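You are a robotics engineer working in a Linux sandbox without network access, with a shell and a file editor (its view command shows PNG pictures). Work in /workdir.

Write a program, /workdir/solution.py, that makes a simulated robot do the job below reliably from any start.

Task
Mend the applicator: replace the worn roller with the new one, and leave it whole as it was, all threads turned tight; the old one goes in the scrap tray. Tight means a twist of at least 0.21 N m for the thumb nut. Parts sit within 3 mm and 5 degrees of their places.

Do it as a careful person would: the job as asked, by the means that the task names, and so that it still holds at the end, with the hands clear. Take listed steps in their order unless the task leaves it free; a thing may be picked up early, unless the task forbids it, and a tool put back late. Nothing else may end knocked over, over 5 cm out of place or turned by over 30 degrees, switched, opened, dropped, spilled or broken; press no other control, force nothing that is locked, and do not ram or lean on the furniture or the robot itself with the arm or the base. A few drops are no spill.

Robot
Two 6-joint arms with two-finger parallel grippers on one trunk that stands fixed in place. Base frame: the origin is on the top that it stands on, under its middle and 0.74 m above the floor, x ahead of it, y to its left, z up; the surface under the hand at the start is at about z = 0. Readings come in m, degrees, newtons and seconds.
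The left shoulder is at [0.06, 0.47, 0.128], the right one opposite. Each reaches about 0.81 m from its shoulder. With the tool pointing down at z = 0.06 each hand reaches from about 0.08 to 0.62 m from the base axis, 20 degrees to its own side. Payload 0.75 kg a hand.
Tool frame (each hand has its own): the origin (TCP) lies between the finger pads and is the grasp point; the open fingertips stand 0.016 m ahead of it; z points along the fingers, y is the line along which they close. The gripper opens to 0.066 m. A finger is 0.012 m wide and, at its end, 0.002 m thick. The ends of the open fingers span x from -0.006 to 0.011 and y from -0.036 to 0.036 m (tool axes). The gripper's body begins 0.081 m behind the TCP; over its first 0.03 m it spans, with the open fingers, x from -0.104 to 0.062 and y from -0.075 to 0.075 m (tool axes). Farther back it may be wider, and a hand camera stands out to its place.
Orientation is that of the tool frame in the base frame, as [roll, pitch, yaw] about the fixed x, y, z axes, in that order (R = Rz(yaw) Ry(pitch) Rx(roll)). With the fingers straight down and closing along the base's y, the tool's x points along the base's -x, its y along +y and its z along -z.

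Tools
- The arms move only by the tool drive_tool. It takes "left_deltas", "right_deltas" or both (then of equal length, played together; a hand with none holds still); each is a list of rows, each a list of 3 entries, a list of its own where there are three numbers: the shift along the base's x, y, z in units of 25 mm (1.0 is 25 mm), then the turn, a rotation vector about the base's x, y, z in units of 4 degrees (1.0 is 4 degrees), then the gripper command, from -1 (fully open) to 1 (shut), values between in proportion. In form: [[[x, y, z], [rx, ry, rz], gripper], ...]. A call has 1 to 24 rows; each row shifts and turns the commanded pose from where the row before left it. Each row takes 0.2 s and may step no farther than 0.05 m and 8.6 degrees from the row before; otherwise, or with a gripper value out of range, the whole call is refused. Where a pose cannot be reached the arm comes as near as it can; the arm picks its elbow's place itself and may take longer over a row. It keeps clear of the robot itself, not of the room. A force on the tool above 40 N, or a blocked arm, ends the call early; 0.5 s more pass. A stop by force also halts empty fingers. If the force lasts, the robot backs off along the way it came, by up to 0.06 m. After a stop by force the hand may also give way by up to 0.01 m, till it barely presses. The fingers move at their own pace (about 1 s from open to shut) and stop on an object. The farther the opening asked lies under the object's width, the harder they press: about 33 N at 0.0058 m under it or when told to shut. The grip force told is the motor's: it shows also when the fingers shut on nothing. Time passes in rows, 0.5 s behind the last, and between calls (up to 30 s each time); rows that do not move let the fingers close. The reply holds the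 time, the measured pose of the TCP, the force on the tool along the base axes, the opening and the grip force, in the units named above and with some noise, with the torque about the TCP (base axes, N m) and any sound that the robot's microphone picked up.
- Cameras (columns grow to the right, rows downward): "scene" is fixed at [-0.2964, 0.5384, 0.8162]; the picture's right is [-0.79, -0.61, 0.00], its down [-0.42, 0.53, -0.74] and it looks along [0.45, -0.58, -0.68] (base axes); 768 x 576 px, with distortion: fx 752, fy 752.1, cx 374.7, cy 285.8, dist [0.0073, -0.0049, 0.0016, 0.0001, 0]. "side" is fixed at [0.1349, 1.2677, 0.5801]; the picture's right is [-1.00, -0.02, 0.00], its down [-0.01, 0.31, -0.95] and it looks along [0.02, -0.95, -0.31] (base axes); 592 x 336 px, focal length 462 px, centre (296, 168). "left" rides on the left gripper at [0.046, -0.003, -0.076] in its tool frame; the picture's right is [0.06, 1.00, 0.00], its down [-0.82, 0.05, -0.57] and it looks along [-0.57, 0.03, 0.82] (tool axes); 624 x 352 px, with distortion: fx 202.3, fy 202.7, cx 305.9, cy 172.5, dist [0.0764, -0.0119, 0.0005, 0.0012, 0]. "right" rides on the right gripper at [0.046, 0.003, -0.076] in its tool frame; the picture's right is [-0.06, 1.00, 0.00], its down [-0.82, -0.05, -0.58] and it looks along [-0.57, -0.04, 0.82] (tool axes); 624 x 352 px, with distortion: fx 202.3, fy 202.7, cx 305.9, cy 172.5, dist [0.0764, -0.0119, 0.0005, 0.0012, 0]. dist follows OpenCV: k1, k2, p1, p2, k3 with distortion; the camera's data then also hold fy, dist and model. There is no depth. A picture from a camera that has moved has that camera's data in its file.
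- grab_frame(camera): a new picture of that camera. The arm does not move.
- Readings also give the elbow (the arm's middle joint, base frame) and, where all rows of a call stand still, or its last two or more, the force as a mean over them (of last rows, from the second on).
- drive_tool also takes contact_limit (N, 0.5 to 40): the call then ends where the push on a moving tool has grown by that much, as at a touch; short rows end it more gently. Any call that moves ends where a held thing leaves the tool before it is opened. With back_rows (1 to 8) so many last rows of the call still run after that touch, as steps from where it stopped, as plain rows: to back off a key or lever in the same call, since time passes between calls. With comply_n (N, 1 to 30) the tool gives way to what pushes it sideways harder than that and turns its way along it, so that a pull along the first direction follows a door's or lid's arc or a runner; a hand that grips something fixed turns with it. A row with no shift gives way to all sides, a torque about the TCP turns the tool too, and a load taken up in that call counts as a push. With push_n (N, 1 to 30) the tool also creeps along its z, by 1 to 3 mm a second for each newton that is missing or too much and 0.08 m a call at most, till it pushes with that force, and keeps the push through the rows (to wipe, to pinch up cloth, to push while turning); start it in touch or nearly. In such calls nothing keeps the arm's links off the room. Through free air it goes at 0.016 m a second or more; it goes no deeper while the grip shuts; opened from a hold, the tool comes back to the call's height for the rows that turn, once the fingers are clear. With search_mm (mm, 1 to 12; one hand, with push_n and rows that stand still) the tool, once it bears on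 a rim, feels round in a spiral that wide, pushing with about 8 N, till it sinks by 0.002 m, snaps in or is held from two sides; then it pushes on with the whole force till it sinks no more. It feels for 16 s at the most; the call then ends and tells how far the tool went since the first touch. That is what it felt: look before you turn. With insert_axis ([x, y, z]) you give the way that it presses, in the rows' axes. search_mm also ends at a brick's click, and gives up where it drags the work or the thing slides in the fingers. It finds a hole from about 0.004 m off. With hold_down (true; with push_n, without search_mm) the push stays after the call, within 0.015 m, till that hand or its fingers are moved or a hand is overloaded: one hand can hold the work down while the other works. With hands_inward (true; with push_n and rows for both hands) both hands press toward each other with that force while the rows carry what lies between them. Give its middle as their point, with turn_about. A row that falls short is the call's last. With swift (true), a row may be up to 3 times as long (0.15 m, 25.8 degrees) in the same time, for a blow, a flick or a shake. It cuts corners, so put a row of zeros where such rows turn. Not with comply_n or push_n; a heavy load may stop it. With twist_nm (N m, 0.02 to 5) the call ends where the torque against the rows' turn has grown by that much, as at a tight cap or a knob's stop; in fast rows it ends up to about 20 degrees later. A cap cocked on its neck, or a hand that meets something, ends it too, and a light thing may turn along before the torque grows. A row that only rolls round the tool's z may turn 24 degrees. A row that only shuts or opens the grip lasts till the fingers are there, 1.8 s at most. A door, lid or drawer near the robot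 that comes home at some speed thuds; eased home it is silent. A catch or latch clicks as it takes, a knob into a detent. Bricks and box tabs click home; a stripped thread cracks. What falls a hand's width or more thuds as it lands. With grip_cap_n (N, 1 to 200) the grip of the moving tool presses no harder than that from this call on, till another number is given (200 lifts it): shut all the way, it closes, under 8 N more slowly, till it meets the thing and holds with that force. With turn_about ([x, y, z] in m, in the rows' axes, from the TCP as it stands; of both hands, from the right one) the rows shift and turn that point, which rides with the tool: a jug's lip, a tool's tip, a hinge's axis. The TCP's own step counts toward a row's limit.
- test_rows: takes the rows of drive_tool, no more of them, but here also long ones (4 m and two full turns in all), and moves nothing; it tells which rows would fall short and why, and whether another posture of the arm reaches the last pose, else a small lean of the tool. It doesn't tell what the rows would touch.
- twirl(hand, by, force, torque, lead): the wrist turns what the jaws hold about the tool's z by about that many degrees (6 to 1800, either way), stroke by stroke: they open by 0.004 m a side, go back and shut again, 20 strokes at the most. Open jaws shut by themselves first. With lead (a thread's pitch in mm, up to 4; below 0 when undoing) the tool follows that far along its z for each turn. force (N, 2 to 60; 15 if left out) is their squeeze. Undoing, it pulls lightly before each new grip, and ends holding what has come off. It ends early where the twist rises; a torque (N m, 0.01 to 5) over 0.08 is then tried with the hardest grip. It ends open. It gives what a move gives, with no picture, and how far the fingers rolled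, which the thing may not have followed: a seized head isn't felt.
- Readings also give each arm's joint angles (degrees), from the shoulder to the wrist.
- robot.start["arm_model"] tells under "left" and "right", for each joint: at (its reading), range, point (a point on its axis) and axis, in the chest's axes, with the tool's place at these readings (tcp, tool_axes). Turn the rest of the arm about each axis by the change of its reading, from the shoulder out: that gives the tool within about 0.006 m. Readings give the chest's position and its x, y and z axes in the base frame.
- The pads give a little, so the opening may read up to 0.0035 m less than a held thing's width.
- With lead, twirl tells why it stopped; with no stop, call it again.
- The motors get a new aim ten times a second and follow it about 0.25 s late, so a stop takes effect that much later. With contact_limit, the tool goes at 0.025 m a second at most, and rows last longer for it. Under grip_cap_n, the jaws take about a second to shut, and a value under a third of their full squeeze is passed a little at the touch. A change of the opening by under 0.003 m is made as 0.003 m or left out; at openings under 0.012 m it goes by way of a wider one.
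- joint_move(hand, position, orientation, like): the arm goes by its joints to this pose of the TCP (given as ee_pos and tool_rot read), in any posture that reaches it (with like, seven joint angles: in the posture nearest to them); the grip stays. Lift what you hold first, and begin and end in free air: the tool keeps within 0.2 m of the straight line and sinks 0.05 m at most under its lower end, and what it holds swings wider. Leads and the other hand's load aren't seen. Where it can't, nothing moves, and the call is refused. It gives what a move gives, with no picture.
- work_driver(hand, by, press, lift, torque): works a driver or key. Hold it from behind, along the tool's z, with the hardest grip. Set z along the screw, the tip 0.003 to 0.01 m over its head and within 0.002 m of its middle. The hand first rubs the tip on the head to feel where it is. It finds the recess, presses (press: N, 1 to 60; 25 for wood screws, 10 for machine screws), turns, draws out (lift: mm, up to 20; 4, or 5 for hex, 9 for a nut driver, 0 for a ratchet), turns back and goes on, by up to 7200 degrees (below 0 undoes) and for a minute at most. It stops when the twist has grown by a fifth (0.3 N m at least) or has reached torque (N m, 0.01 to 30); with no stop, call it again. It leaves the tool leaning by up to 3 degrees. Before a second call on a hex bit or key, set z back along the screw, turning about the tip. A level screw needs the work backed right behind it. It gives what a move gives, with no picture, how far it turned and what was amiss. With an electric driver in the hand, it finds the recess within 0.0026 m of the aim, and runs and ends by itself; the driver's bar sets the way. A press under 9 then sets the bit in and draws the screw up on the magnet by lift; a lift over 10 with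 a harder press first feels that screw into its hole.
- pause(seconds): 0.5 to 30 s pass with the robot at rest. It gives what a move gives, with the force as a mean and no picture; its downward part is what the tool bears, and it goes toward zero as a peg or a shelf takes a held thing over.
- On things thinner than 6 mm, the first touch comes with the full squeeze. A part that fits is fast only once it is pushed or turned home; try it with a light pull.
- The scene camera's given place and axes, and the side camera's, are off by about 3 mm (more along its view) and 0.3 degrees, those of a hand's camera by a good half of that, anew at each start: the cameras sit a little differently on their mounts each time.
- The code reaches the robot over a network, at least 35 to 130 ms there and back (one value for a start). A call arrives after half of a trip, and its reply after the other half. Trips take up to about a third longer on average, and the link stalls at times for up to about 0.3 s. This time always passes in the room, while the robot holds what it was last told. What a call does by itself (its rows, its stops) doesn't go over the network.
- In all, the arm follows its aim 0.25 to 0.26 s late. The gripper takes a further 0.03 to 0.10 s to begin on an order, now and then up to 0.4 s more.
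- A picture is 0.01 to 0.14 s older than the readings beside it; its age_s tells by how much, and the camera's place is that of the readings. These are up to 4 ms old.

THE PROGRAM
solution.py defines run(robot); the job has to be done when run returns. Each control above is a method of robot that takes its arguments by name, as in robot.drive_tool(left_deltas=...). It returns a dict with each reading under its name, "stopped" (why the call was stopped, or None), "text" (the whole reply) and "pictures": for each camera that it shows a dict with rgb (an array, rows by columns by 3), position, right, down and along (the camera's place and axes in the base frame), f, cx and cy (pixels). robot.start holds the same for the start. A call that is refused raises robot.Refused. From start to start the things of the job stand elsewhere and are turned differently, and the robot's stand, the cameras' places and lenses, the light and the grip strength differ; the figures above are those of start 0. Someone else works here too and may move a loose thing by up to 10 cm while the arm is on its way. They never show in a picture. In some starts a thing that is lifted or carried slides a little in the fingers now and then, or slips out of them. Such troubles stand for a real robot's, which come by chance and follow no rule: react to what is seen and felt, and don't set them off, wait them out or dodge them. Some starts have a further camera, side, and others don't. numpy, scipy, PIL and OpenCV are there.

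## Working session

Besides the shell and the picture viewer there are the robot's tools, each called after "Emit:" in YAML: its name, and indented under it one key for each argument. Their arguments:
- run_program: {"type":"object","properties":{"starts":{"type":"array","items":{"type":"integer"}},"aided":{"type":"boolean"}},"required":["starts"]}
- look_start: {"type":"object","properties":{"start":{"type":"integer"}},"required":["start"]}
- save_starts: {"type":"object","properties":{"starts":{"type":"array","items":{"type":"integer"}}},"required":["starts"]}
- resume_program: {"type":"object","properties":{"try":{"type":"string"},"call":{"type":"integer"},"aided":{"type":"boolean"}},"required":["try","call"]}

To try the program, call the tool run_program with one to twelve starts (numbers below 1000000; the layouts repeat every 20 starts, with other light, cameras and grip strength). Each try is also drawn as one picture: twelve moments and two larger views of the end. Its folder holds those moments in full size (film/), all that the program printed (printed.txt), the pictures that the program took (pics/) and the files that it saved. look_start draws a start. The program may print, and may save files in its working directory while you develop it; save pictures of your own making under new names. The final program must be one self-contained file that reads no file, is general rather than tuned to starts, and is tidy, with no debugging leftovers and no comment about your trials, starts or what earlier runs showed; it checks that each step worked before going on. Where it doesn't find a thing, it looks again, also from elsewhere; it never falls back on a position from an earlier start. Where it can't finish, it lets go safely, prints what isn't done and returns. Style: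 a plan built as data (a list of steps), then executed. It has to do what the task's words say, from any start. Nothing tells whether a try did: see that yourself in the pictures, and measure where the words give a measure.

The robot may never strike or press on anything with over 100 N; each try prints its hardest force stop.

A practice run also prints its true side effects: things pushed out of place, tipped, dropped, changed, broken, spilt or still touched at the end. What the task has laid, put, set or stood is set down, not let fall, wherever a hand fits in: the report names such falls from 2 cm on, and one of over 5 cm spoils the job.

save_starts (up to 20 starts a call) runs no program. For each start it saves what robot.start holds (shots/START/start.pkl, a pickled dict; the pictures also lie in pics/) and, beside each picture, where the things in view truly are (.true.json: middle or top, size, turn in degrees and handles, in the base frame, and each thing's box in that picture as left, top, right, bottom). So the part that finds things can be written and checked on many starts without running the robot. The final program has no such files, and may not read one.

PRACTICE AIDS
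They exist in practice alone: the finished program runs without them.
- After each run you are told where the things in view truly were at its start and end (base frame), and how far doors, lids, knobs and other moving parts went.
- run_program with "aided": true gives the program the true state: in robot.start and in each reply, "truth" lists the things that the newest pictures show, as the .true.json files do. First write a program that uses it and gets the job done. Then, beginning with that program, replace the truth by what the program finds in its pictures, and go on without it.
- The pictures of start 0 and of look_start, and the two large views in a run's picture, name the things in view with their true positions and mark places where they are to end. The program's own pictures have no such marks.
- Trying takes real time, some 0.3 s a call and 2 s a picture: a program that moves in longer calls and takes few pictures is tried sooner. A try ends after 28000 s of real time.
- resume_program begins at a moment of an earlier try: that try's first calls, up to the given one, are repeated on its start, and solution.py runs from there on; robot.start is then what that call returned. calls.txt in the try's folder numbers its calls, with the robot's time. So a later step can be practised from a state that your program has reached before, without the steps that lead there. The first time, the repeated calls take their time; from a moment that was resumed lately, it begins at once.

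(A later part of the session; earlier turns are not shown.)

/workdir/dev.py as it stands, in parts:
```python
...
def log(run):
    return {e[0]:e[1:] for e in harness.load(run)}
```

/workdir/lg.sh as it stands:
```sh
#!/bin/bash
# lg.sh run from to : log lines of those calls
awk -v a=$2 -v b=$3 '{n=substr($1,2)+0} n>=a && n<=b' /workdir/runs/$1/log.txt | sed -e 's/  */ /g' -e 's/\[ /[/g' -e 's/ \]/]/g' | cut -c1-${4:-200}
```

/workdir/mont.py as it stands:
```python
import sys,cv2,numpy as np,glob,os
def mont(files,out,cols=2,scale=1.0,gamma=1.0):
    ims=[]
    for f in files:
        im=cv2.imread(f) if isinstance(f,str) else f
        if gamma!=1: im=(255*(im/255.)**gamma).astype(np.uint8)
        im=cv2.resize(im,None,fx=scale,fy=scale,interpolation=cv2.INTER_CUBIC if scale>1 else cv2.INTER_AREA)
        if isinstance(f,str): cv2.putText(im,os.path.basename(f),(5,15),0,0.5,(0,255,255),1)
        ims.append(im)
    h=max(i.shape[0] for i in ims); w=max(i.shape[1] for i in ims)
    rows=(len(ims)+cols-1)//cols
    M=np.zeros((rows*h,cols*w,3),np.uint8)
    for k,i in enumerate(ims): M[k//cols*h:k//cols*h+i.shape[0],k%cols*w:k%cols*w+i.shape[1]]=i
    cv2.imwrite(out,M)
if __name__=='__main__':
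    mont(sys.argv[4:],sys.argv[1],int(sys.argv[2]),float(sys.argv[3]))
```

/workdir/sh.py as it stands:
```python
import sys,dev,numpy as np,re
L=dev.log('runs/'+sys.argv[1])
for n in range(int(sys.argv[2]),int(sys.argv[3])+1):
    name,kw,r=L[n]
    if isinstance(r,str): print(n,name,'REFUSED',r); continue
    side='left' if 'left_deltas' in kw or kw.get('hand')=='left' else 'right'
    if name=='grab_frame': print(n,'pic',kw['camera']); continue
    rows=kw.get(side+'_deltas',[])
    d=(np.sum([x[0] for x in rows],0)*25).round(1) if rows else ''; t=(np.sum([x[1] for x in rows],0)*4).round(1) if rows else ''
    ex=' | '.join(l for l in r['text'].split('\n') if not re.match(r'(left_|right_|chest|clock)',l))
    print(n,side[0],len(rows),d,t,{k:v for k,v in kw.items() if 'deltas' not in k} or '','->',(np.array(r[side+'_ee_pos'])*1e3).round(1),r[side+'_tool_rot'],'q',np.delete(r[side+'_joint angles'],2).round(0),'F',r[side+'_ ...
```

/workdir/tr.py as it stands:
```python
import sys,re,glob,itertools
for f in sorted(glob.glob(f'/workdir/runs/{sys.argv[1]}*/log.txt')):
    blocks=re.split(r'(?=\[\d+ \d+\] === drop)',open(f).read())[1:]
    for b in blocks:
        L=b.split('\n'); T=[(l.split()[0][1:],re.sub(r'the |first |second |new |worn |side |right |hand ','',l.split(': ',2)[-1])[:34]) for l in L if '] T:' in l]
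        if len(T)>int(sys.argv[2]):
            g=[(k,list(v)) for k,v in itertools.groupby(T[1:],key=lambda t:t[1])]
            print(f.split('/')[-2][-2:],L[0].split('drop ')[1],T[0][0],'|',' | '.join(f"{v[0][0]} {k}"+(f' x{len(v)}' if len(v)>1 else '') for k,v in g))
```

```bash
cd /workdir; python3 tr.py 021 1 | cut -c1-420; ./lg.sh 021_start61 393 450 220
```

```text
60 second nut 241 | 269 nut is not where it was
60 new roller 557 | 616 roller slipped out of fingers
60 side plate 710 | 736 plate slipped out of fingers
61 side plate 255 | 289 can't reach its goal | 298 plate slipped out of fingers | 325 met something under plate | 351 met something on its way to plate
61 new roller 400 | 411 was stopped in row 1 (hand): force x15
61 second nut 649 | 659 no could get at nut x4
61 worn roller 778 | 863 roller slipped out of fingers
62 second nut 578 | 640 nut is nowhere to be seen x4
63 side plate 277 | 302 met something on its way to plate | 316 plate does not lie between fingers
63 worn roller 392 | 452 roller is nowhere to be seen x4
64 first nut 364 | 380 nut is not where it was | 406 missed nut | 419 no could get at nut | 513 nut slipped out of fingers | 659 nut can't be brought to its place
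64 new roller 865 | 893 roller slipped out of fingers
65 second nut 253 | 278 missed nut
65 first nut 695 | 716 met something on its way to nut
65 side plate 876 | 896 met something on its way to plate
66 worn roller 264 | 325 roller is nowhere to be seen x4
66 new roller 453 | 477 roller slipped out of fingers | 519 roller is nowhere to be seen x4
67 side plate 616 | 638 plate slipped out of fingers
67 side plate 739 | 760 plate slipped out of fingers
68 second nut 796 | 824 left missed nut | 835 no could get at nut x6 | 879 left missed nut | 890 no could get at nut x7
70 new roller 261 | 273 no could get at roller x15
70 side plate 376 | 393 plate does not lie between fingers
70 side plate 579 | 605 plate slipped out of fingers x2
70 first nut 684 | 713 missed nut
72 first nut 381 | 406 nut slipped out of fingers | 453 nut is not where it was x5
75 new roller 257 | 358 roller slipped out of fingers
75 side plate 473 | 527 plate slipped out of fingers
75 worn roller 579 | 611 can't reach its goal
[393 537] sight r False 11 0.55 jump [0. 0. 0. 0. 0. 0.]
[393 537] confirm side plate True 311 1.00 ag 0.98 at [-27.8 -202.6 -1.2] d [-0.1 -0.5 -1.2 -0.1 -0.1 -0.6] | true [-28 -203 5] d [-0.1 -0.9 -1.2] tilt 0.1/180 yaw -165.32/-76.0
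[393 537] === drop new roller
[393 537] reach_for new roller r use 0 cost 0.0 open 0.064 lean 0 askew 0 tilt 0
[394 543] travel miss [-0.8 2. -6.4 -0.7 0.1 -0.1] r tool [69.6 -234. 103.3] yaw 94 lean 0.7 q6 -8 lag [-0.8 2. -6.4] w 0.0617 F [-0.3 1. 2.5] T 0.04
[395 543] sight r True 293 0.99 jump [-0.1 -0.1 -0.1 0. 0. -0.1]
[395 543] confirm new roller True 112 0.84 ag 0.94 at [70.1 -232.5 -0.5] d [1.3 -0.5 -0.3 -0. -0. 0.] | true [70 -233 28] d [-0.2 -0.9 -0.5] tilt 0.0/0 yaw 70.0
[400 548] !! stopped in row 1 (right hand): the force on the tool passed its limit at 51 N (the readings are from after the stop); the commanded pose is now the measured one []
[400 549] T: x: the right hand was stopped in row 1 (right hand): the force on the tool passed its limit at 51 N (the readings are from after the stop); the commanded pose is now the measured one
[400 549] recover
[404 552] creep True 4 miss [0.2 0. -0.6 0.3 -0.1 -0.2] r tool [69.8 -231.1 85.] yaw 97 lean 0.5 q6 -10 lag [0.6 3.4 5.] w 0.0617 F [0.3 -0.2 -3.4] T 0.01
[404 552] reach_for new roller r use 0 cost 0.0 open 0.064 lean 0 askew 0 tilt 0
[405 553] travel miss [-0.5 3.2 5.8 0.9 0. 0.2] r tool [70.6 -235.7 90.8] yaw 92 lean 0.9 q6 -6 lag [-0.5 3.2 5.7] w 0.0617 F [0.5 0.3 -3.1] T -0.05
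[406 553] sight r True 306 0.92 jump [0.1 0. 0.3 0.1 -0. 0.]
[406 553] confirm new roller True 121 0.83 ag 0.93 at [70.6 -232.6 -0.8] d [0.4 -0. -0.3 -0. -0. -0.] | true [70 -233 28] d [0.3 -0.9 -0.8] tilt 0.0/0 yaw 70.0
[411 557] !! stopped in row 1 (right hand): the force on the tool passed its limit at 60 N (the readings are from after the stop); the commanded pose is now the measured one []
[411 558] T: x: the right hand was stopped in row 1 (right hand): the force on the tool passed its limit at 60 N (the readings are from after the stop); the commanded pose is now the measured one
[411 558] recover
[415 561] creep True 4 miss [0.3 -0.3 0.1 0.2 -0. -0.] r tool [70.6 -231.3 84.] yaw 94 lean 0.2 q6 -8 lag [0.8 2.4 5.3] w 0.0617 F [-0.6 -0.2 -3.8] T 0.03
[415 561] reach_for new roller r use 0 cost 0.0 open 0.064 lean 0 askew 0 tilt 0
[416 562] travel miss [-0.2 2.1 5.2 0.8 0.1 -0.1] r tool [70.7 -234.6 91.] yaw 85 lean 0.8 q6 2 lag [-0.2 2.1 5.2] w 0.0617 F [0. 0. -3.6] T -0.01
[417 562] sight r True 355 0.93 jump [-0.2 -0.1 -0. -0. 0. 0.]
[417 562] confirm new roller True 122 0.84 ag 0.93 at [70.7 -232.7 -0.5] d [0.1 -0.2 0.3 -0. -0. -0.] | true [70 -233 28] d [0.4 -1.1 -0.5] tilt 0.0/0 yaw 70.0
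[422 566] !! stopped in row 1 (right hand): the force on the tool passed its limit at 46 N (the readings are from after the stop); the commanded pose is now the measured one []
[422 567] T: x: the right hand was stopped in row 1 (right hand): the force on the tool passed its limit at 46 N (the readings are from after the stop); the commanded pose is now the measured one
[422 567] recover
[426 571] creep True 4 miss [0.6 -0.1 -0.4 0.3 -0. -0.1] r tool [70.7 -231.4 84.8] yaw 87 lean 0.1 q6 -0 lag [1.3 2.5 4.8] w 0.0617 F [-0.1 -0.4 -3.5] T 0.0
[426 571] reach_for new roller r use 0 cost 0.0 open 0.064 lean 0 askew 0 tilt 0
[427 572] travel miss [0.5 2.2 5.1 0.7 0. 0.1] r tool [70.2 -234.9 91.4] yaw 92 lean 0.7 q6 -5 lag [0.5 2.2 5.1] w 0.0617 F [-0.1 0.8 -4.2] T 0.07
[428 572] sight r True 308 0.91 jump [0.1 0.1 -0. 0. -0. 0.]
[428 572] confirm new roller True 124 0.86 ag 0.94 at [70.6 -232.7 -0.5] d [-0.1 0. -0. -0. -0. -0.] | true [70 -233 28] d [0.3 -1. -0.5] tilt 0.0/0 yaw 70.0
[433 576] !! stopped in row 1 (right hand): the force on the tool passed its limit at 58 N (the readings are from after the stop); the commanded pose is now the measured one []
[433 577] T: x: the right hand was stopped in row 1 (right hand): the force on the tool passed its limit at 58 N (the readings are from after the stop); the commanded pose is now the measured one
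[433 577] recover
[437 580] creep True 4 miss [0.1 -0.2 -0.1 0.4 -0. -0.1] r tool [70.4 -230.2 84.9] yaw 94 lean 0.4 q6 -7 lag [-0.1 2.8 4.6] w 0.0617 F [-0.2 0.4 -2.7] T 0.03
[437 580] reach_for new roller r use 0 cost 0.0 open 0.064 lean 0 askew 0 tilt 0
[438 581] travel miss [0.2 2.8 5.1 0.9 0. -0.2] r tool [70.4 -235.4 91.4] yaw 85 lean 0.9 q6 2 lag [0.2 2.8 5.1] w 0.0617 F [-0.9 0.6 -2.9] T 0.04
[439 581] sight r True 365 0.93 jump [0.2 -0.1 -0.1 -0. -0. -0.]
[439 581] confirm new roller True 120 0.83 ag 0.93 at [70.7 -232.9 -0.8] d [0.1 -0.2 -0.3 -0. -0. 0.] | true [70 -233 28] d [0.4 -1.3 -0.8] tilt 0.0/0 yaw 70.0
[444 585] !! stopped in row 1 (right hand): the force on the tool passed its limit at 57 N (the readings are from after the stop); the commanded pose is now the measured one []
[444 586] T: x: the right hand was stopped in row 1 (right hand): the force on the tool passed its limit at 57 N (the readings are from after the stop); the commanded pose is now the measured one
[444 586] recover
[448 590] creep True 4 miss [0.1 -0.2 -0.8 0.1 -0.1 -0.1] r tool [72. -231.2 85.1] yaw 86 lean 0.6 q6 -0 lag [1.7 1.4 4.4] w 0.0638 F [-0.1 1.5 -3.3] T -0.01
[448 590] reach_for new roller r use 0 cost 0.0 open 0.064 lean 0 askew 0 tilt 0
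[449 591] travel miss [1.3 2. 5.4 0.9 -0.2 0.6] r tool [69.4 -234.9 90.8] yaw 87 lean 1.0 q6 -1 lag [1.3 2. 5.4] w 0.0638 F [1.1 -0.1 -3.4] T 0.02
[450 591] sight r True 343 0.93 jump [0.2 -0. 0.2 0. -0.1 0.1]
[450 591] confirm new roller True 121 0.83 ag 0.94 at [71.3 -233. -1.] d [0.6 -0.1 -0.2 -0. -0. 0.] | true [71 -234 28] d [0. -0.3 -1.] tilt 0.0/0 yaw 70.0
```

```bash
cd /workdir && python3 sh.py 021_start61 394 412 260; ls runs/021_start61/pics | awk -F_ '$1>=380 && $1<=420' | grep png
```

```text
394 r 10 [106.  -28.5  45.6] [  0.6  -0.4 -12.1]  -> [  74.4 -234.6  102.1] [-178.3, 0.1, -83.9] q [ 88. -18. 134.  -2.  64.  -8.] F [-0.3, 1.0, 2.5] w 0.0617 right joints allow a turn about the tool's z of: [180.0, -160.0]
395 pic right
396 r 1 [  1.2  -0.5 -12.1] [-0.   0.   0.1]  -> [  75.7 -235.2   89.5] [-178.4, 0.1, -84.0] q [ 88. -17. 135.  -2.  61.  -8.] F [0.0, 1.9, 2.4] w 0.0617 right joints allow a turn about the tool's z of: [180.0, -160.0]
397 r 1 [ -0.7   1.7 -12. ] [-0.2  0.   0.1]  -> [  75.8 -234.1   76.9] [-178.5, -0.1, -84.0] q [ 88. -15. 136.  -2.  58.  -8.] F [0.2, 0.8, 2.5] w 0.0617 right joints allow a turn about the tool's z of: [180.0, -160.0]
398 r 1 [ -0.9   0.7 -12. ] [-0.1  0.   0.1]  -> [  74.3 -232.9   64.9] [-178.5, -0.1, -84.0] q [ 88. -13. 138.  -2.  56.  -7.] F [-0.2, 1.1, 3.1] w 0.0617 right joints allow a turn about the tool's z of: [180.0, -160.0]
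399 r 1 [  0.2  -0.3 -12. ] [-0.1  0.   0.1]  -> [  73.9 -233.2   53.7] [-178.6, -0.2, -83.3] q [ 88. -12. 139.  -2.  53.  -8.] F [-0.1, -1.6, 9.3] w 0.0619 right joints allow a turn about the tool's z of: [180.0, -160.0]
400 r 1 [ 0.4 -0.1 -9.1] [-0.1  0.  -0.2]  -> [  74.1 -232.    53.6] [-178.7, 0.2, -81.3] q [ 88. -12. 139.  -2.  53. -10.] F [1.3, -1.1, 4.9] w 0.0615 right joints allow a turn about the tool's z of: [180.0, -160.0] | stops so far: 1, the hardest at 51 N | stopped in row 1 (right hand): the force on the tool passed its limit at 51 N (the readings are from after the stop); the commanded pose is now the measur
401 r 1 [ 0.  0. 12.] [0. 0. 0.]  -> [  73.8 -236.4   60.9] [-178.8, -0.6, -81.8] q [ 88. -13. 138.  -2.  55. -10.] F [0.6, -0.9, -3.1] w 0.0617 right joints allow a turn about the tool's z of: [180.0, -160.0] | stops so far: 1, the hardest at 51 N
402 r 1 [ 0.4  3.6 12. ] [ 0.2 -0.   0.2]  -> [  74.1 -232.1   72.7] [-178.8, -0.7, -81.9] q [ 88. -14. 136.  -2.  58. -10.] F [-0.3, 0.1, -3.2] w 0.0617 right joints allow a turn about the tool's z of: [180.0, -160.0] | stops so far: 1, the hardest at 51 N
403 r 1 [0.3 0.2 8.9] [ 0.3 -0.   0.2]  -> [  74.3 -231.5   80.7] [-178.7, -0.1, -81.3] q [ 88. -15. 136.  -2.  59. -10.] F [0.0, -0.5, -3.3] w 0.0617 right joints allow a turn about the tool's z of: [180.0, -160.0] | stops so far: 1, the hardest at 51 N
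404 r 1 [ 0.2 -0.2  2.5] [ 0.1 -0.  -0.1]  -> [  74.4 -231.8   84. ] [-178.7, -0.1, -81.3] q [ 88. -15. 135.  -2.  60. -10.] F [0.3, -0.2, -3.4] w 0.0617 right joints allow a turn about the tool's z of: [180.0, -160.0] | stops so far: 1, the hardest at 51 N
405 r 1 [-0.  -4.6  6.5] [-1.3 -0.2 -4.6]  -> [  75.4 -236.3   89.8] [-178.5, -1.4, -85.7] q [ 88. -16. 134.  -2.  63.  -6.] F [0.5, 0.3, -3.1] w 0.0617 right joints allow a turn about the tool's z of: [180.0, -170.0] | stops so far: 1, the hardest at 51 N
406 pic right
407 r 1 [  0.1  -0.1 -12.6] [-0.1  0.1  0. ]  -> [  74.6 -231.4   85.2] [-178.4, -0.1, -85.8] q [ 88. -15. 135.  -2.  60.  -6.] F [-0.1, 0.3, 2.5] w 0.0617 right joints allow a turn about the tool's z of: [180.0, -170.0] | stops so far: 1, the hardest at 51 N
408 r 1 [  0.4  -1.4 -12. ] [-0.1  0.   0.2]  -> [  74.6 -233.1   73.3] [-178.5, -0.4, -85.8] q [ 88. -14. 136.  -2.  58.  -6.] F [-0.5, 1.3, 2.2] w 0.0617 right joints allow a turn about the tool's z of: [180.0, -170.0] | stops so far: 1, the hardest at 51 N
409 r 1 [  0.3  -0.1 -12. ] [-0.1  0.   0.2]  -> [  74.6 -233.    61.4] [-178.5, -0.6, -85.3] q [ 88. -12. 138.  -2.  55.  -6.] F [-0.2, 1.1, 2.4] w 0.0617 right joints allow a turn about the tool's z of: [180.0, -170.0] | stops so far: 1, the hardest at 51 N
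410 r 1 [  0.2  -0.3 -12. ] [-0.  0. -0.]  -> [  74.9 -233.    53. ] [-178.6, -0.4, -84.3] q [ 88. -11. 138.  -2.  53.  -7.] F [0.1, -4.0, 20.0] w 0.0617 right joints allow a turn about the tool's z of: [180.0, -170.0] | stops so far: 1, the hardest at 51 N
411 r 1 [-0.2 -0.4 -9. ] [-0.1  0.  -0.5]  -> [  74.9 -232.6   53. ] [-178.8, -0.2, -83.4] q [ 87. -11. 139.  -2.  53.  -8.] F [1.2, -1.7, 4.3] w 0.0617 right joints allow a turn about the tool's z of: [180.0, -160.0] | stops so far: 2, the hardest at 60 N | stopped in row 1 (right hand): the force on the tool passed its limit at 60 N (the readings are from after the stop); the commanded pose is now the measur
412 r 1 [ 0.  0. 12.] [0. 0. 0.]  -> [  75.  -236.3   60.8] [-178.8, -1.0, -83.5] q [ 88. -13. 138.  -2.  56.  -8.] F [-0.1, -0.8, -2.6] w 0.0617 right joints allow a turn about the tool's z of: [180.0, -160.0] | stops so far: 2, the hardest at 60 N
387_right.png
389_right.png
401_right.png
407_right.png
```

```bash
cd /workdir && python3 mont.py view/m.png 2 1 runs/021_start61/pics/407_right.png runs/021_start61/pics/401_right.png $(ls runs/021_start61/film/* | sed -n 5,6p); ls runs/021_start61/film/
```

```text
00_0s.png
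01_32s.png
02_87s.png
03_132s.png
04_193s.png
05_276s.png
06_450s.png
07_617s.png
08_766s.png
09_896s.png
10_1103s.png
11_1269s.png
```

View /workdir/view/m.png

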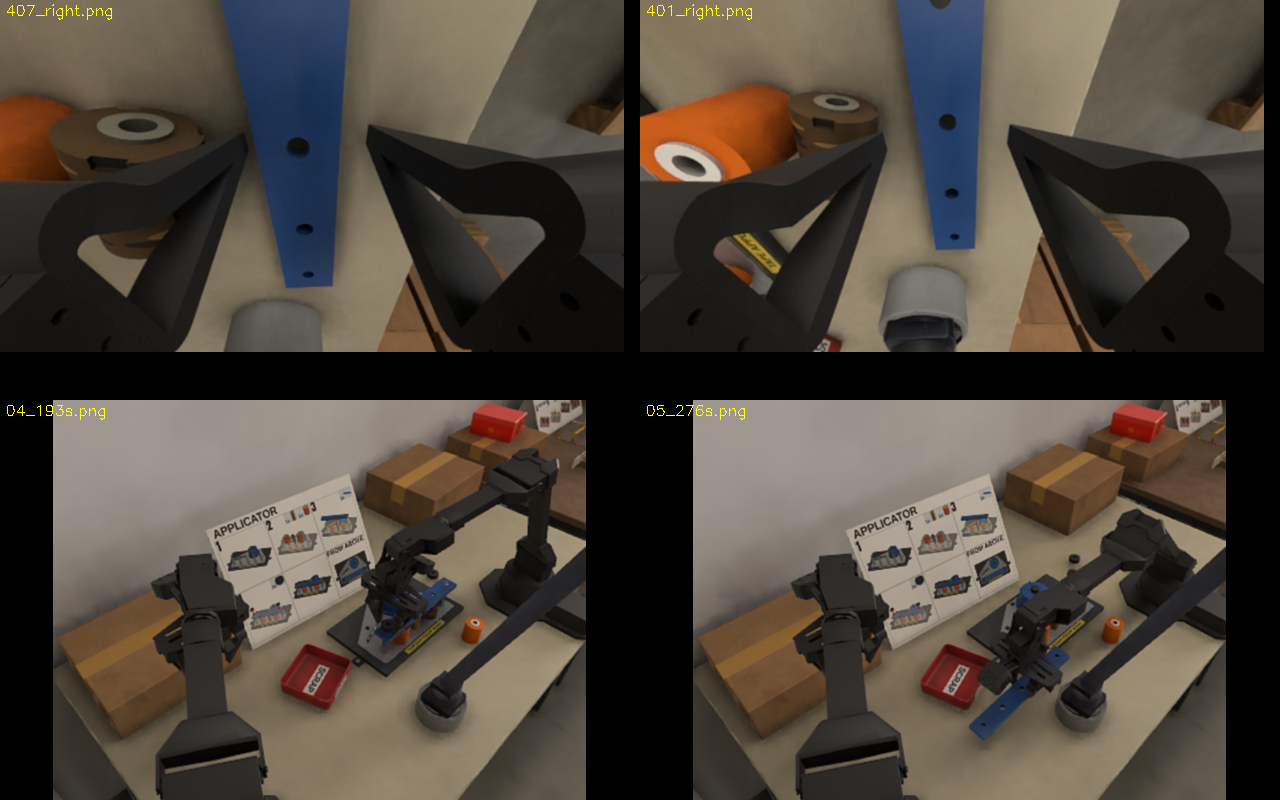

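```bash
cd /workdir && python3 - <<'E'
import dev,cv2
L=dev.log('runs/021_start61')
cv2.imwrite('view/a.png',L[406][2]['pictures']['right']['rgb'][...,::-1])
E
python3 mont.py view/m.png 2 1 view/a.png runs/021_start61/film/07_617s.png
```

```text
(no output)
```

View /workdir/view/m.png

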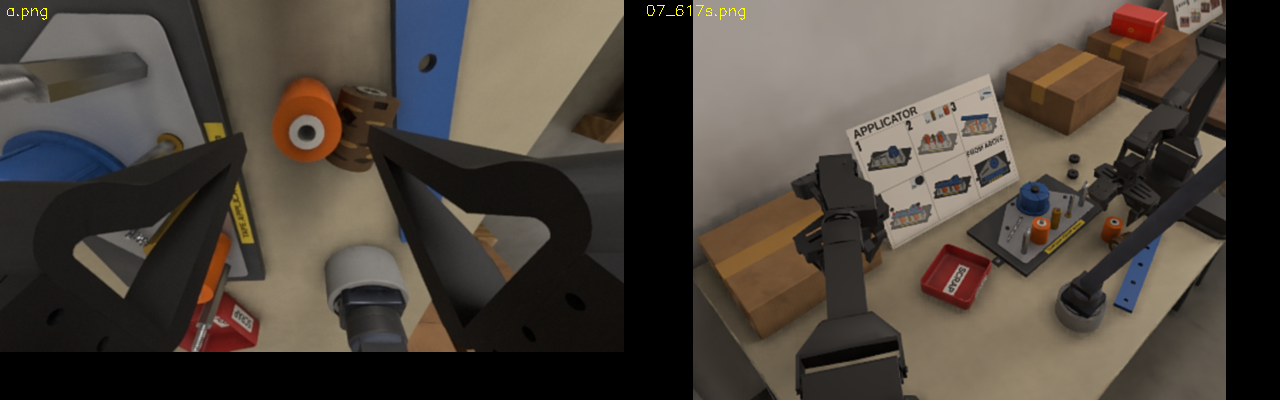

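```bash
cd /workdir && cat why.py; ./lg.sh 021_start70 255 285 200; echo; ./lg.sh 021_start68 790 840 200
```

```text
import sys,re,glob,numpy as np,dev
from lib import *
for f in sorted(glob.glob(f'/workdir/runs/{sys.argv[1]}*/log.txt')):
    run=f.split('/')[-2]; L=open(f).read().split('\n')
    ns=[(int(l.split()[0][1:]),i) for i,l in enumerate(L) if '] T:' in l and ("can't reach" in l or 'fell short' in l)]
    if not ns: continue
    log=dev.log('runs/'+run); last=''
    for n,i in ns:
        name,kw,r=log[n]; side='left' if 'left_deltas' in kw else 'right'
        t=[x for x in r['text'].split('\n') if 'reach' in x]; t=re.sub(r'.*out of reach','',t[0] if t else 'short')[:130]
        if t[:40]==last[:40]: continue
        last=t; prev=[l for l in L[max(0,i-3):i] if 'reach_for' in l or 'stopover' in l or 'recover' in l]
        print(run[-2:],n,t,'|',(np.array(r[side+'_ee_pos'])*1e3).round().astype(int),np.delete(np.array(r[side+'_joint angles']),2).round().astype(int),prev[-1].split('] ')[1][:75] if prev else '')
[256 328] creep True 3 miss [0.4 -0.6 1.4 0.8 -0.1 0.3] r tool [130. 94.6 42.4] yaw -69 lean 0.8 q6 152 lag [-2.2 5.9 19.5] w 0.0639 F [2.5 14.1 -0.2] T 0.02
[257 328] sight r True 272 0.70 jump [0.2 0.7 0.5 0.1 0.1 -0.]
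[257 328] confirm new roller True 175 0.88 ag 0.93 at [130.3 94.9 0.4] d [-0.1 0.8 0.6 -0. -0. 0.] | true [138 98 28] d [0.9 1.3 0.4] tilt 0.0/0 yaw -102.0
[258 331] take new roller foot [0.1 0. 42.8] axis [-0.6 -0.] r tool [130.2 95.2 43.2] yaw -69 lean 0.7 q6 152 lag [-2.2 6. 19.2] w 0.041 F [1.7 8.3 -0.7] T 0.05
[260 333] creep True 2 miss [0. -0.3 -1.6 0. -0. -0.] r tool [130.2 95.5 52.9] yaw -69 lean 0.7 q6 152 lag [-1.9 6.9 19.2] w 0.041 F [-1.2 -5.2 -3.1] T 0.02
[261 333] !! DROP new roller []
[261 338] T: x: the new roller slipped out of the fingers
[261 338] recover
[265 341] creep True 3 miss [0.3 -0.7 0.9 0.3 -0.1 -0.1] r tool [129.1 8.9 182.5] yaw -33 lean 3.5 q6 115 lag [1.1 1. 5.5] w 0.016 F [-1.2 -8.4 -2.9] T 0.0
[266 345] travel miss [-3. -1.5 3. 0.3 -0.7 -0.1] r tool [252.9 -360.4 247.1] yaw 0 lean 0.7 q6 30 lag [-3. -1.5 3.1] w 0.016 F [3.3 1.4 1.7] T 0.01
[268 350] travel miss [0.3 -1.2 8.6 -0.8 -0.3 -0.3] l tool [153.4 -17.1 181.4] yaw -122 lean 0.9 q6 43 lag [0.3 -1.2 8.6] w 0.066 F [-1.9 8.4 -2.7] T 0.0
[269 350] sight l True 440 0.96 jump [-9.9 -8.9 -3.5 -0.2 -2.1 0.7]
[269 350] hunt new roller 0.9 loose [24.2 72.5 20.9] | true [5 81 21] d [0.1 -0. -0.] tilt 90.0/90 yaw 82.0
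[272 358] travel miss [2.2 -2.8 7.2 -1.2 0.3 0.2] l tool [-5.7 154.3 182.8] yaw 16 lean 1.2 q6 -116 lag [2.3 -2.7 7.1] w 0.066 F [1.2 3.7 -1.7] T 0.01
[273 358] sight l True 137 0.96 jump [-2.7 -2.1 -0.6 -0.3 0.5 0.]
[273 358] hunt new roller 0.94 loose [24.2 72.9 20.9] | true [5 81 21] d [0.1 0.4 0.2] tilt 89.4/90 yaw 82.0
[273 358] make_room new roller
[273 358] T: x: no hand could get at the new roller
[273 358] recover
[275 362] travel miss [1.6 -0.7 8.3 -1.5 0.2 0.] l tool [-5.1 152.7 181.7] yaw -8 lean 1.5 q6 -90 lag [1.6 -0.7 8.2] w 0.066 F [-0.1 -0.4 -2.5] T 0.0
[276 362] sight l True 77 1.00 jump [-0.8 0.4 0.4 0. -0.2 0.1]
[276 362] hunt new roller 0.91 loose [24.3 72.9 21.4] | true [5 81 21] d [0.2 0.4 0.7] tilt 89.3/90 yaw 82.0
[278 365] travel miss [-2. -1.6 6. -0.9 0.2 0.2] l tool [-51.4 128.6 184.] yaw 16 lean 0.9 q6 -121 lag [-1.9 -1.6 6.] w 0.066 F [1.9 4.6 -2.1] T 0.0
[279 365] sight l False 0 0.00 jump [0. 0. 0. 0. 0. 0.]
[279 365] hunt new roller 0.91 loose [24. 73.3 20.9] | true [5 81 21] d [-0.1 0.9 0.3] tilt 89.1/90 yaw 82.0
[279 365] make_room new roller
[279 365] T: x: no hand could get at the new roller
[279 365] recover
[281 369] travel miss [1.4 1.5 8. -1.2 0.2 -0.] l tool [-5.1 150.9 182.1] yaw -8 lean 1.2 q6 -90 lag [1.4 1.6 7.9] w 0.066 F [-1.1 -3.2 1.1] T 0.02
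[282 369] sight l True 79 1.00 jump [-0.2 0.1 0. -0. -0.1 0.]
[282 369] hunt new roller 0.93 loose [24.4 72.7 20.9] | true [5 81 21] d [0.4 0.3 0.4] tilt 88.8/90 yaw 82.0
[284 371] travel miss [0.8 0.8 8.7 -1.2 0.3 0.1] l tool [-4. 151.1 181.3] yaw 16 lean 1.3 q6 -114 lag [0.8 0.9 8.6] w 0.066 F [-0.3 -3.2 0.] T 0.02
[285 371] sight l True 150 0.98 jump [-0.3 -0.1 -0.4 0.1 0. 0.]
[285 371] hunt new roller 0.92 loose [23.8 72.9 20.9] | true [5 81 21] d [-0.3 0.4 0.3] tilt 89.2/90 yaw 82.0
[285 371] make_room new roller
[285 371] T: x: no hand could get at the new roller
[285 371] recover

[790 1094] creep True 3 miss [-0.2 0.1 0.1 -0.1 -0.3 0.3] r tool [308.4 -444.6 21.7] yaw 159 lean 0.3 q6 -152 lag [1. 0.2 -0.2] w 0.0528 F [-0.1 -0.6 2.1] T 0.01
[791 1094] sight r True 72 0.81 jump [0.1 0.7 0. 0.2 0.1 -0.2]
[791 1094] confirm second nut True 93 0.85 ag 0.99 at [308.5 -443.5 0.4] d [0.3 0.9 -0.8 0. -0. 0.] | true [305 -436 9] d [1.1 -0.4 0.4] tilt 0.0/0 yaw -24.0
[791 1094] creep True 0 miss [-0.1 0.4 -0.8 -0.2 -0.4 0.5] r tool [308.6 -443.9 21.7] yaw 159 lean 0.5 q6 -152 lag [1. 0.2 -0.2] w 0.0528 F [-0.1 -0.6 2.1] T 0.01
[792 1096] take second nut foot [0.5 0. 20.6] axis [-0.3 -0.] r tool [308.2 -443.2 21.1] yaw 159 lean 0.4 q6 -152 lag [1.4 -0.5 0.5] w 0.0297 F [-0.1 -1. 5.4] T -0.05
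[795 1099] creep True 3 miss [0.5 0.2 -0.1 0.1 -0.7 0.] r tool [307.9 -443.3 29.1] yaw 159 lean 0.9 q6 -152 lag [6.3 0.6 6.6] w 0.0297 F [0.2 0. -4.4] T -0.01
[796 1099] !! DROP second nut []
[796 1106] T: x: the second nut slipped out of the fingers
[796 1106] recover
[801 1110] creep True 4 miss [0.4 -0.4 0.6 0.8 -0.5 -0.] r tool [203.6 -120.8 172.4] yaw 91 lean 2.0 q6 -24 lag [2. 0.5 11.3] w 0.0159 F [0.5 1.3 -2.4] T -0.02
[802 1114] travel miss [-0. 1.1 10.5 1.9 -0.5 0.1] r tool [204. -122.3 179.5] yaw 1 lean 2.0 q6 66 lag [0. 1.1 10.3] w 0.066 F [0.6 1.5 -2.6] T -0.04
[803 1114] sight r True 567 0.98 jump [0.3 -0.4 0.4 0. 0. 0.]
[803 1114] hunt second nut 0.82 loose [225.1 -91.6 36.6] | true [281 -365 9] d [-58.2 280.6 18.6] tilt 180.0/0 yaw -98.0
[804 1118] travel miss [2.2 1.6 3.3 0.8 -0. 0.] r tool [222.9 -93.1 186.7] yaw 25 lean 0.8 q6 41 lag [2.2 1.6 3.2] w 0.066 F [-1.9 -3.9 -1.5] T -0.03
[805 1118] sight r True 458 0.98 jump [0. -0.2 0.1 -0. 0.1 -0.1]
[805 1118] hunt second nut 0.78 loose [225.1 -91.5 37.2] | true [281 -365 9] d [-58.3 280.6 19.2] tilt 180.0/0 yaw -98.0
[806 1123] travel miss [-0.9 -0.5 1.2 0.3 -0.2 0.] r tool [251.1 -361.4 248.8] yaw -0 lean 0.4 q6 30 lag [-1. -0.5 1.2] w 0.066 F [2.3 2.1 1.8] T -0.02
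[807 1123] reach_for second nut l use 2 cost 0.0115 open 0.053 lean 45 askew 0 tilt 180
[809 1129] travel miss [1.6 -1.6 4.7 -0.6 0.1 0.4] l tool [229.5 -78.7 76.6] yaw -119 lean 44.4 q6 87 lag [1.6 -1.6 4.7] w 0.0531 F [0.4 -1. 1.6] T -0.1
[810 1129] sight l True 288 0.84 jump [9.2 -1.9 5.1 -0.7 -0.2 -0.4]
[810 1129] confirm second nut True 43 0.54 ag 0.95 at [226.9 -89.2 35.6] d [1.8 2.3 -1.6 0.1 -0.3 -0.3] | true [281 -365 9] d [-56.5 283. 17.6] tilt 179.7/0 yaw -98.0
[816 1135] creep True 5 miss [-2.2 1.1 -0.8 0.6 0.2 -0.3] l tool [235.2 -79.1 37.2] yaw -118 lean 45.2 q6 94 lag [-5.3 -1.3 1.3] w 0.0528 F [2.3 -1. 5.8] T -0.09
[817 1135] sight l True 202 0.63 jump [-0.4 0.9 0.4 0.2 -0.1 -0.]
[817 1135] confirm second nut True 55 0.67 ag 0.90 at [225.8 -90.4 34.8] d [-1.1 -1.2 -0.8 2.2 -0.3 0.] | true [281 -365 9] d [-57.5 282.1 16.8] tilt 177.7/0 yaw -98.0
[823 1141] align 6 miss [-3.3 -0.8 -0.5 2.6 0. -0.8]
[823 1141] creep True 0 miss [-3.3 -0.8 -0.5 2.6 0. -0.8] l tool [235.2 -78.4 36.6] yaw -118 lean 45.0 q6 94 lag [-10.7 -2.7 2.3] w 0.0531 F [3. -0.3 6.6] T -0.05
[824 1143] T: x: the left hand missed the second nut
[824 1143] recover
[830 1148] creep True 5 miss [0.2 2.2 -2.5 -0.7 -0. 0.6] l tool [240.6 -78.2 69.] yaw -117 lean 44.2 q6 87 lag [3.9 -2.6 22.3] w 0.033 F [3.8 -5.6 -2.8] T -0.13
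[831 1154] travel miss [-0.5 1.4 2.1 -0.3 -0.6 0.1] l tool [250.6 360.5 247.9] yaw -0 lean 0.7 q6 -30 lag [-0.5 1.4 2.1] w 0.033 F [2.4 -2. 0.7] T 0.0
[832 1157] travel miss [1.6 0.1 3.2 1.1 -0.2 -0.4] r tool [224.3 -90.1 186.8] yaw -28 lean 1.1 q6 94 lag [1.6 0.1 3.1] w 0.066 F [-2.5 -5. -1.9] T 0.02
[833 1157] sight r True 596 0.98 jump [0.2 0.2 0.1 0.1 -0. 0.1]
[833 1157] hunt second nut 0.84 loose [229.3 -101.2 36.9] | true [227 -94 25] d [0. 0.1 2.9] tilt 179.0/180 yaw -142.0
[834 1161] travel miss [0.7 -1.1 9.1 1.7 -0.5 0.3] r tool [228.7 -99.9 180.9] yaw -4 lean 1.8 q6 69 lag [0.7 -1.1 8.9] w 0.066 F [3.3 6.2 2.4] T 0.02
[835 1161] sight r True 422 0.98 jump [0. -0.1 -0.1 -0. -0. 0.]
[835 1161] hunt second nut 0.84 loose [229.5 -101.4 36.9] | true [227 -94 25] d [0.1 -0.3 2.9] tilt 180.0/180 yaw -142.0
[835 1161] make_room second nut
[835 1161] T: x: no hand could get at the second nut
[835 1161] recover
[836 1164] travel miss [0.5 -0.9 9.1 1.6 -0.5 0.2] r tool [229. -100.5 180.9] yaw -0 lean 1.7 q6 65 lag [0.5 -0.9 8.9] w 0.066 F [2.3 4.1 -0.1] T -0.03
[837 1164] sight r True 388 0.99 jump [0.2 -0.2 0.2 -0. -0. -0.]
[837 1164] hunt second nut 0.87 loose [229.4 -101.4 36.9] | true [227 -94 25] d [-0. -0.3 2.9] tilt 180.0/180 yaw -142.0
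[838 1168] travel miss [0.3 -0.2 8.5 1.7 -0.4 0.2] r tool [229. -101.2 181.5] yaw 25 lean 1.8 q6 40 lag [0.3 -0.2 8.4] w 0.066 F [1.3 1.9 0.2] T -0.01
[839 1168] sight r True 440 0.97 jump [-0.1 0.1 -0.1 -0. 0.1 -0.]
[839 1168] hunt second nut 0.83 loose [229.1 -101.7 38.3] | true [227 -94 25] d [-0.2 -0.5 4.3] tilt 179.7/180 yaw -142.0
[839 1168] make_room second nut
[839 1168] T: x: no hand could get at the second nut
[839 1168] recover
[840 1172] travel miss [0.5 -0.8 8.3 1.6 -0.7 -0.4] r tool [228.6 -100.9 181.7] yaw 0 lean 1.8 q6 64 lag [0.5 -0.8 8.2] w 0.066 F [2.9 4.2 0.6] T 0.02
```

```bash
cd /workdir && ls && wc -l src/* && cat src/a_head.py src/b_geom.py
```

```text
__pycache__
an1.py
an2.py
an3.py
an4.py
an5.py
an6.py
an7.py
build.py
cv.py
dev.py
dev0.py
drop.py
ed.py
exp1.py
exp2.py
exp3.py
exp4.py
exp5.py
exp6.py
fake.py
fdrop.py
fing.py
fing2.py
geo.pkl
geo0.py
geofit.py
harness.py
hb.py
hb.sh
hv.py
kin0.py
lg.sh
lib.py
lib_v0.py
lib_v1.py
lib_v2.py
mont.py
mount.pkl
pics
rp.py
runs
sh.py
shots
sol_018.py
sol_dev.py
solution.py
src
src_v0
src_v1
src_v2
src_v3
src_v4
src_v5
src_v6
start0
t1.py
t10.py
t11.py
t12.py
t13.py
t14.py
t15.py
t16.py
t17.py
t18.py
t2.py
t3.py
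t4.py
t5.py
t6.py
t7.py
t8.py
t9.py
tints.py
tr.py
v5.pkl
view
why.py
    16 src/a_head.py
   161 src/b2_model.py
   247 src/b_geom.py
   273 src/c_view.py
   393 src/d_hand.py
   320 src/e_bench.py
   341 src/f_moves.py
   283 src/g_job.py
     1 src/order.txt
  2035 total
"""Replace the worn roller of a tape applicator.

The arms' own readings are off by millimetres and degrees, so every hand
position that matters is measured in the hand camera, by fitting solid models
of the applicator and its parts to the picture.  All lengths are in metres.
"""
from contextlib import suppress
from dataclasses import dataclass, field
from functools import cached_property
from itertools import islice, product

import cv2
import numpy as np
from scipy.optimize import least_squares
from scipy.spatial.transform import Rotation


# ---------------------------------------------------------------- poses

UP = np.array([0.0, 0.0, 1.0])
MM_DEGREES = np.array([1e-3, 1e-3, 1e-3, 1.0, 1.0, 1.0])


def pose(position=(0, 0, 0), axes=None):
    matrix = np.eye(4)
    matrix[:3, 3] = position
    if axes is not None:
        matrix[:3, :3] = axes
    return matrix


def turn(vector):
    """The rotation matrix of a rotation vector in degrees."""
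    return Rotation.from_rotvec(vector, degrees=True).as_matrix()


def turn_vector(axes):
    return Rotation.from_matrix(axes).as_rotvec(degrees=True)


def upright(position, yaw=0.0):
    return pose(position, turn([0, 0, yaw]))


def fingers_down(position, yaw):
    """The tool pointing down; at yaw 0 the fingers close along y and the camera looks toward +x."""
    return pose(position, turn([0, 0, yaw]) @ np.diag([-1.0, 1.0, -1.0]))


def inverse(matrix):
    return pose(-matrix[:3, :3].T @ matrix[:3, 3], matrix[:3, :3].T)


def carry(matrix, points):
    return np.asarray(points, float) @ matrix[:3, :3].T + matrix[:3, 3]


def nudge(step):
    """The pose of a shift (m) and a rotation vector (degrees)."""
    return pose(step[:3], turn(step[3:]))


def shifted(matrix, step):
    """A pose moved by a shift and a turn about its own origin, both in base axes."""
    return pose(matrix[:3, 3] + step[:3], turn(step[3:]) @ matrix[:3, :3])


def gap(goal, matrix):
    """The step for which shifted(matrix, step) is goal."""
    return np.r_[goal[:3, 3] - matrix[:3, 3], turn_vector(goal[:3, :3] @ matrix[:3, :3].T)]


def raised(matrix, height):
    return pose((0, 0, height)) @ matrix


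def rising(tool):
    """The steepest way up on which the tool's fingers don't move along their line of closing."""
    return unit(UP - tool[2, 1] * tool[:3, 1])


def backed(tool, distance):
    return pose(distance * rising(tool)) @ tool


def spun(matrix, angle):
    """A pose turned about the vertical through its origin."""
    return shifted(matrix, np.r_[0, 0, 0, 0, 0, angle])


def apart(first, second):
    return np.linalg.norm(first[:3, 3] - second[:3, 3])


def yaw_of(matrix):
    return np.degrees(np.arctan2(-matrix[0, 1], matrix[1, 1]))


def tilt_of(matrix):
    return np.degrees(np.arccos(np.clip(matrix[2, 2], -1, 1)))


def is_leaning(tool):
    return tilt_of(tool) < 155


def wrap(angle, period=360.0):
    return (angle + period / 2) % period - period / 2


def unit(vectors):
    return vectors / np.maximum(np.linalg.norm(vectors, axis=-1, keepdims=True), 1e-12)


# ---------------------------------------------------------------- solid models

@dataclass
class Solid:
    """An upright cylinder (centre, radius) or convex prism (corners, anticlockwise)."""
    tint: str
    low: float
    high: float
    centre: tuple = (0.0, 0.0)
    radius: float = 0.0
    corners: np.ndarray = None
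    sharp: bool = True      # whether its outline is exact enough to be measured

    def sides(self):
        run = np.roll(self.corners, -1, axis=0) - self.corners
        return run, unit(run[:, ::-1] * [1, -1])

    def aside(self, points):
        """How far the points lie outside the solid's ground plan; below zero within it."""
        if self.corners is None:
            return np.linalg.norm(points[..., :2] - self.centre, axis=-1) - self.radius
        outward = self.sides()[1]
        return (points[..., :2] @ outward.T - (self.corners * outward).sum(1)).max(-1)

    def distance(self, points):
        return np.maximum(self.aside(points), np.maximum(self.low - points[..., 2], points[..., 2] - self.high))

    def hit(self, eye, rays):
        """How far each ray goes before it meets the solid (inf if never)."""
        with np.errstate(divide="ignore", invalid="ignore"):
            ends = (np.array([[self.low], [self.high]]) - eye[2]) / rays[:, 2]
            near, far = ends.min(0), ends.max(0)
            if self.corners is None:
                offset = eye[:2] - self.centre
                a, b = (rays[:, :2] ** 2).sum(1), rays[:, :2] @ offset
                root = np.sqrt(b * b - a * (offset @ offset - self.radius ** 2))
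                near, far = np.maximum(near, (-b - root) / a), np.minimum(far, (-b + root) / a)
            else:
                outward = self.sides()[1]
                speed = rays[:, :2] @ outward.T
                reach = ((self.corners - eye[:2]) * outward).sum(1) / speed
                near = np.maximum(near, np.where(speed < 0, reach, -np.inf).max(1))
                far = np.minimum(far, np.where(speed >= 0, reach, np.inf).min(1))
            return np.where((near <= far) & (near > 0), near, np.inf)

    def rim(self, spacing):
        """Points round its ground plan, and the outward direction at each."""
        if self.corners is None:
            count = max(12, int(2 * np.pi * self.radius / spacing))
            angles = np.arange(count) * 2 * np.pi / count
            outward = np.c_[np.cos(angles), np.sin(angles)]
            return self.centre + self.radius * outward, outward
        run, normals = self.sides()
        counts = (np.linalg.norm(run, axis=1) / spacing).astype(int)
        side = np.repeat(np.arange(len(run)), counts)
        share = np.concatenate([(np.arange(n) + 0.5) / max(n, 1) for n in counts])
        return self.corners[side] + share[:, None] * run[side], normals[side]

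    def skin(self, spacing):
        """Evenly spread points on its surface, each with its outward direction (rows of six numbers)."""
        rim, outward = self.rim(spacing)
        face = np.mgrid[-40:41, -40:41].reshape(2, -1).T * spacing
        face = face[self.aside(face) < 0]
        count = round((self.high - self.low) / spacing)
        heights = self.low + (np.arange(count) + 0.5) / max(count, 1) * (self.high - self.low)
        return ([(*point, z, *way, 0) for point, way in zip(rim, outward) for z in heights]
                + [(*point, z, 0, 0, way) for point in face for z, way in ((self.low, -1), (self.high, 1))])

    def outline(self, eye, spacing):
        """Points on the silhouette as seen from eye, and its direction at each."""
        rim, outward = self.rim(spacing)
        if self.corners is None:
            offset = eye[:2] - self.centre
            spread = np.arccos(min(1.0, self.radius / max(np.hypot(*offset), 1e-9)))
            angles = np.arctan2(offset[1], offset[0]) + np.array([-spread, spread])
            posts = self.centre + self.radius * np.c_[np.cos(angles), np.sin(angles)]
            posts = posts if spread > 0 else posts[:0]
        else:
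            seen = ((eye[:2] - self.corners) * self.sides()[1]).sum(1) > 0
            posts = self.corners[seen != np.roll(seen, 1)]
        seen = ((eye[:2] - rim) * outward).sum(1) > 0
        along = np.c_[-outward[:, 1], outward[:, 0], np.zeros(len(rim))]
        points, directions = [], []
        for height, face_seen in ((self.high, eye[2] > self.high), (self.low, eye[2] < self.low)):
            keep = seen != face_seen
            points.append(np.c_[rim[keep], np.full(keep.sum(), height)])
            directions.append(along[keep])
        heights = np.arange(self.low + spacing / 2, self.high, spacing)
        for post in posts:
            points.append(np.c_[np.tile(post, (len(heights), 1)), heights])
            directions.append(np.tile(UP, (len(heights), 1)))
        return np.vstack(points), np.vstack(directions)


def block(tint, low, high, xs, ys, sharp=True):
    corners = [(xs[0], ys[0]), (xs[1], ys[0]), (xs[1], ys[1]), (xs[0], ys[1])]
    return Solid(tint, low, high, corners=np.array(corners), sharp=sharp)


def octagon(x, y, cut):
    """The corners of a rectangle with the given half sides, whose own corners are cut off."""
    half = np.array([(x, y - cut), (x - cut, y), (cut - x, y), (-x, y - cut)])
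    return np.vstack([half, -half])


def ring(tint, low, high, outer, inner):
    return [Solid(tint, low, high, corners=np.array([outer[n - 1], outer[n], inner[n], inner[n - 1]]))
            for n in range(len(outer))]


def mark(tint, height, centre, radius, sharp=True):
    """A round hole or inlay, as a flat disc on the face that bears it."""
    return Solid(tint, height - 1e-5, height + 1e-5, centre, radius, sharp=sharp)


@dataclass(eq=False)
class Body:
    solids: list
    pose: np.ndarray

    def extent(self):
        """How far it reaches from its origin along x, y and z."""
        return np.max([np.r_[np.abs(solid.centre) + solid.radius if solid.corners is None
                             else np.abs(solid.corners).max(0), solid.high] for solid in self.solids], axis=0)

    def distance(self, points):
        local = carry(inverse(self.pose), points)
        return np.min([solid.distance(local) for solid in self.solids], axis=0)


def clearance(bodies, points):
    return np.min([body.distance(points) for body in bodies], axis=0)


def cast(bodies, eye, rays):
    """For each ray the distance to what it meets first, and that thing's tint and body."""
    with np.errstate(divide="ignore"):
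        depth = np.where(rays[:, 2] < 0, -eye[2] / rays[:, 2], 9.0)
    tints, owner = np.full(len(rays), TINT_NUMBER["table"]), np.full(len(rays), -1)
    for number, body in enumerate(bodies):
        local_eye, local_rays = carry(inverse(body.pose), eye), rays @ body.pose[:3, :3]
        x, y, z = body.extent()
        box = block("table", -0.001, z + 0.001, (-x, x), (-y, y))
        near = np.flatnonzero(np.isfinite(box.hit(local_eye, local_rays)) | (box.distance(local_eye) <= 0))
        for solid in body.solids:
            distance = solid.hit(local_eye, local_rays[near])
            first = (distance < depth[near]) | (np.isfinite(distance) & (owner[near] < 0))
            depth[near[first]], tints[near[first]], owner[near[first]] = distance[first], TINT_NUMBER[solid.tint], number
    return depth, tints, owner
```

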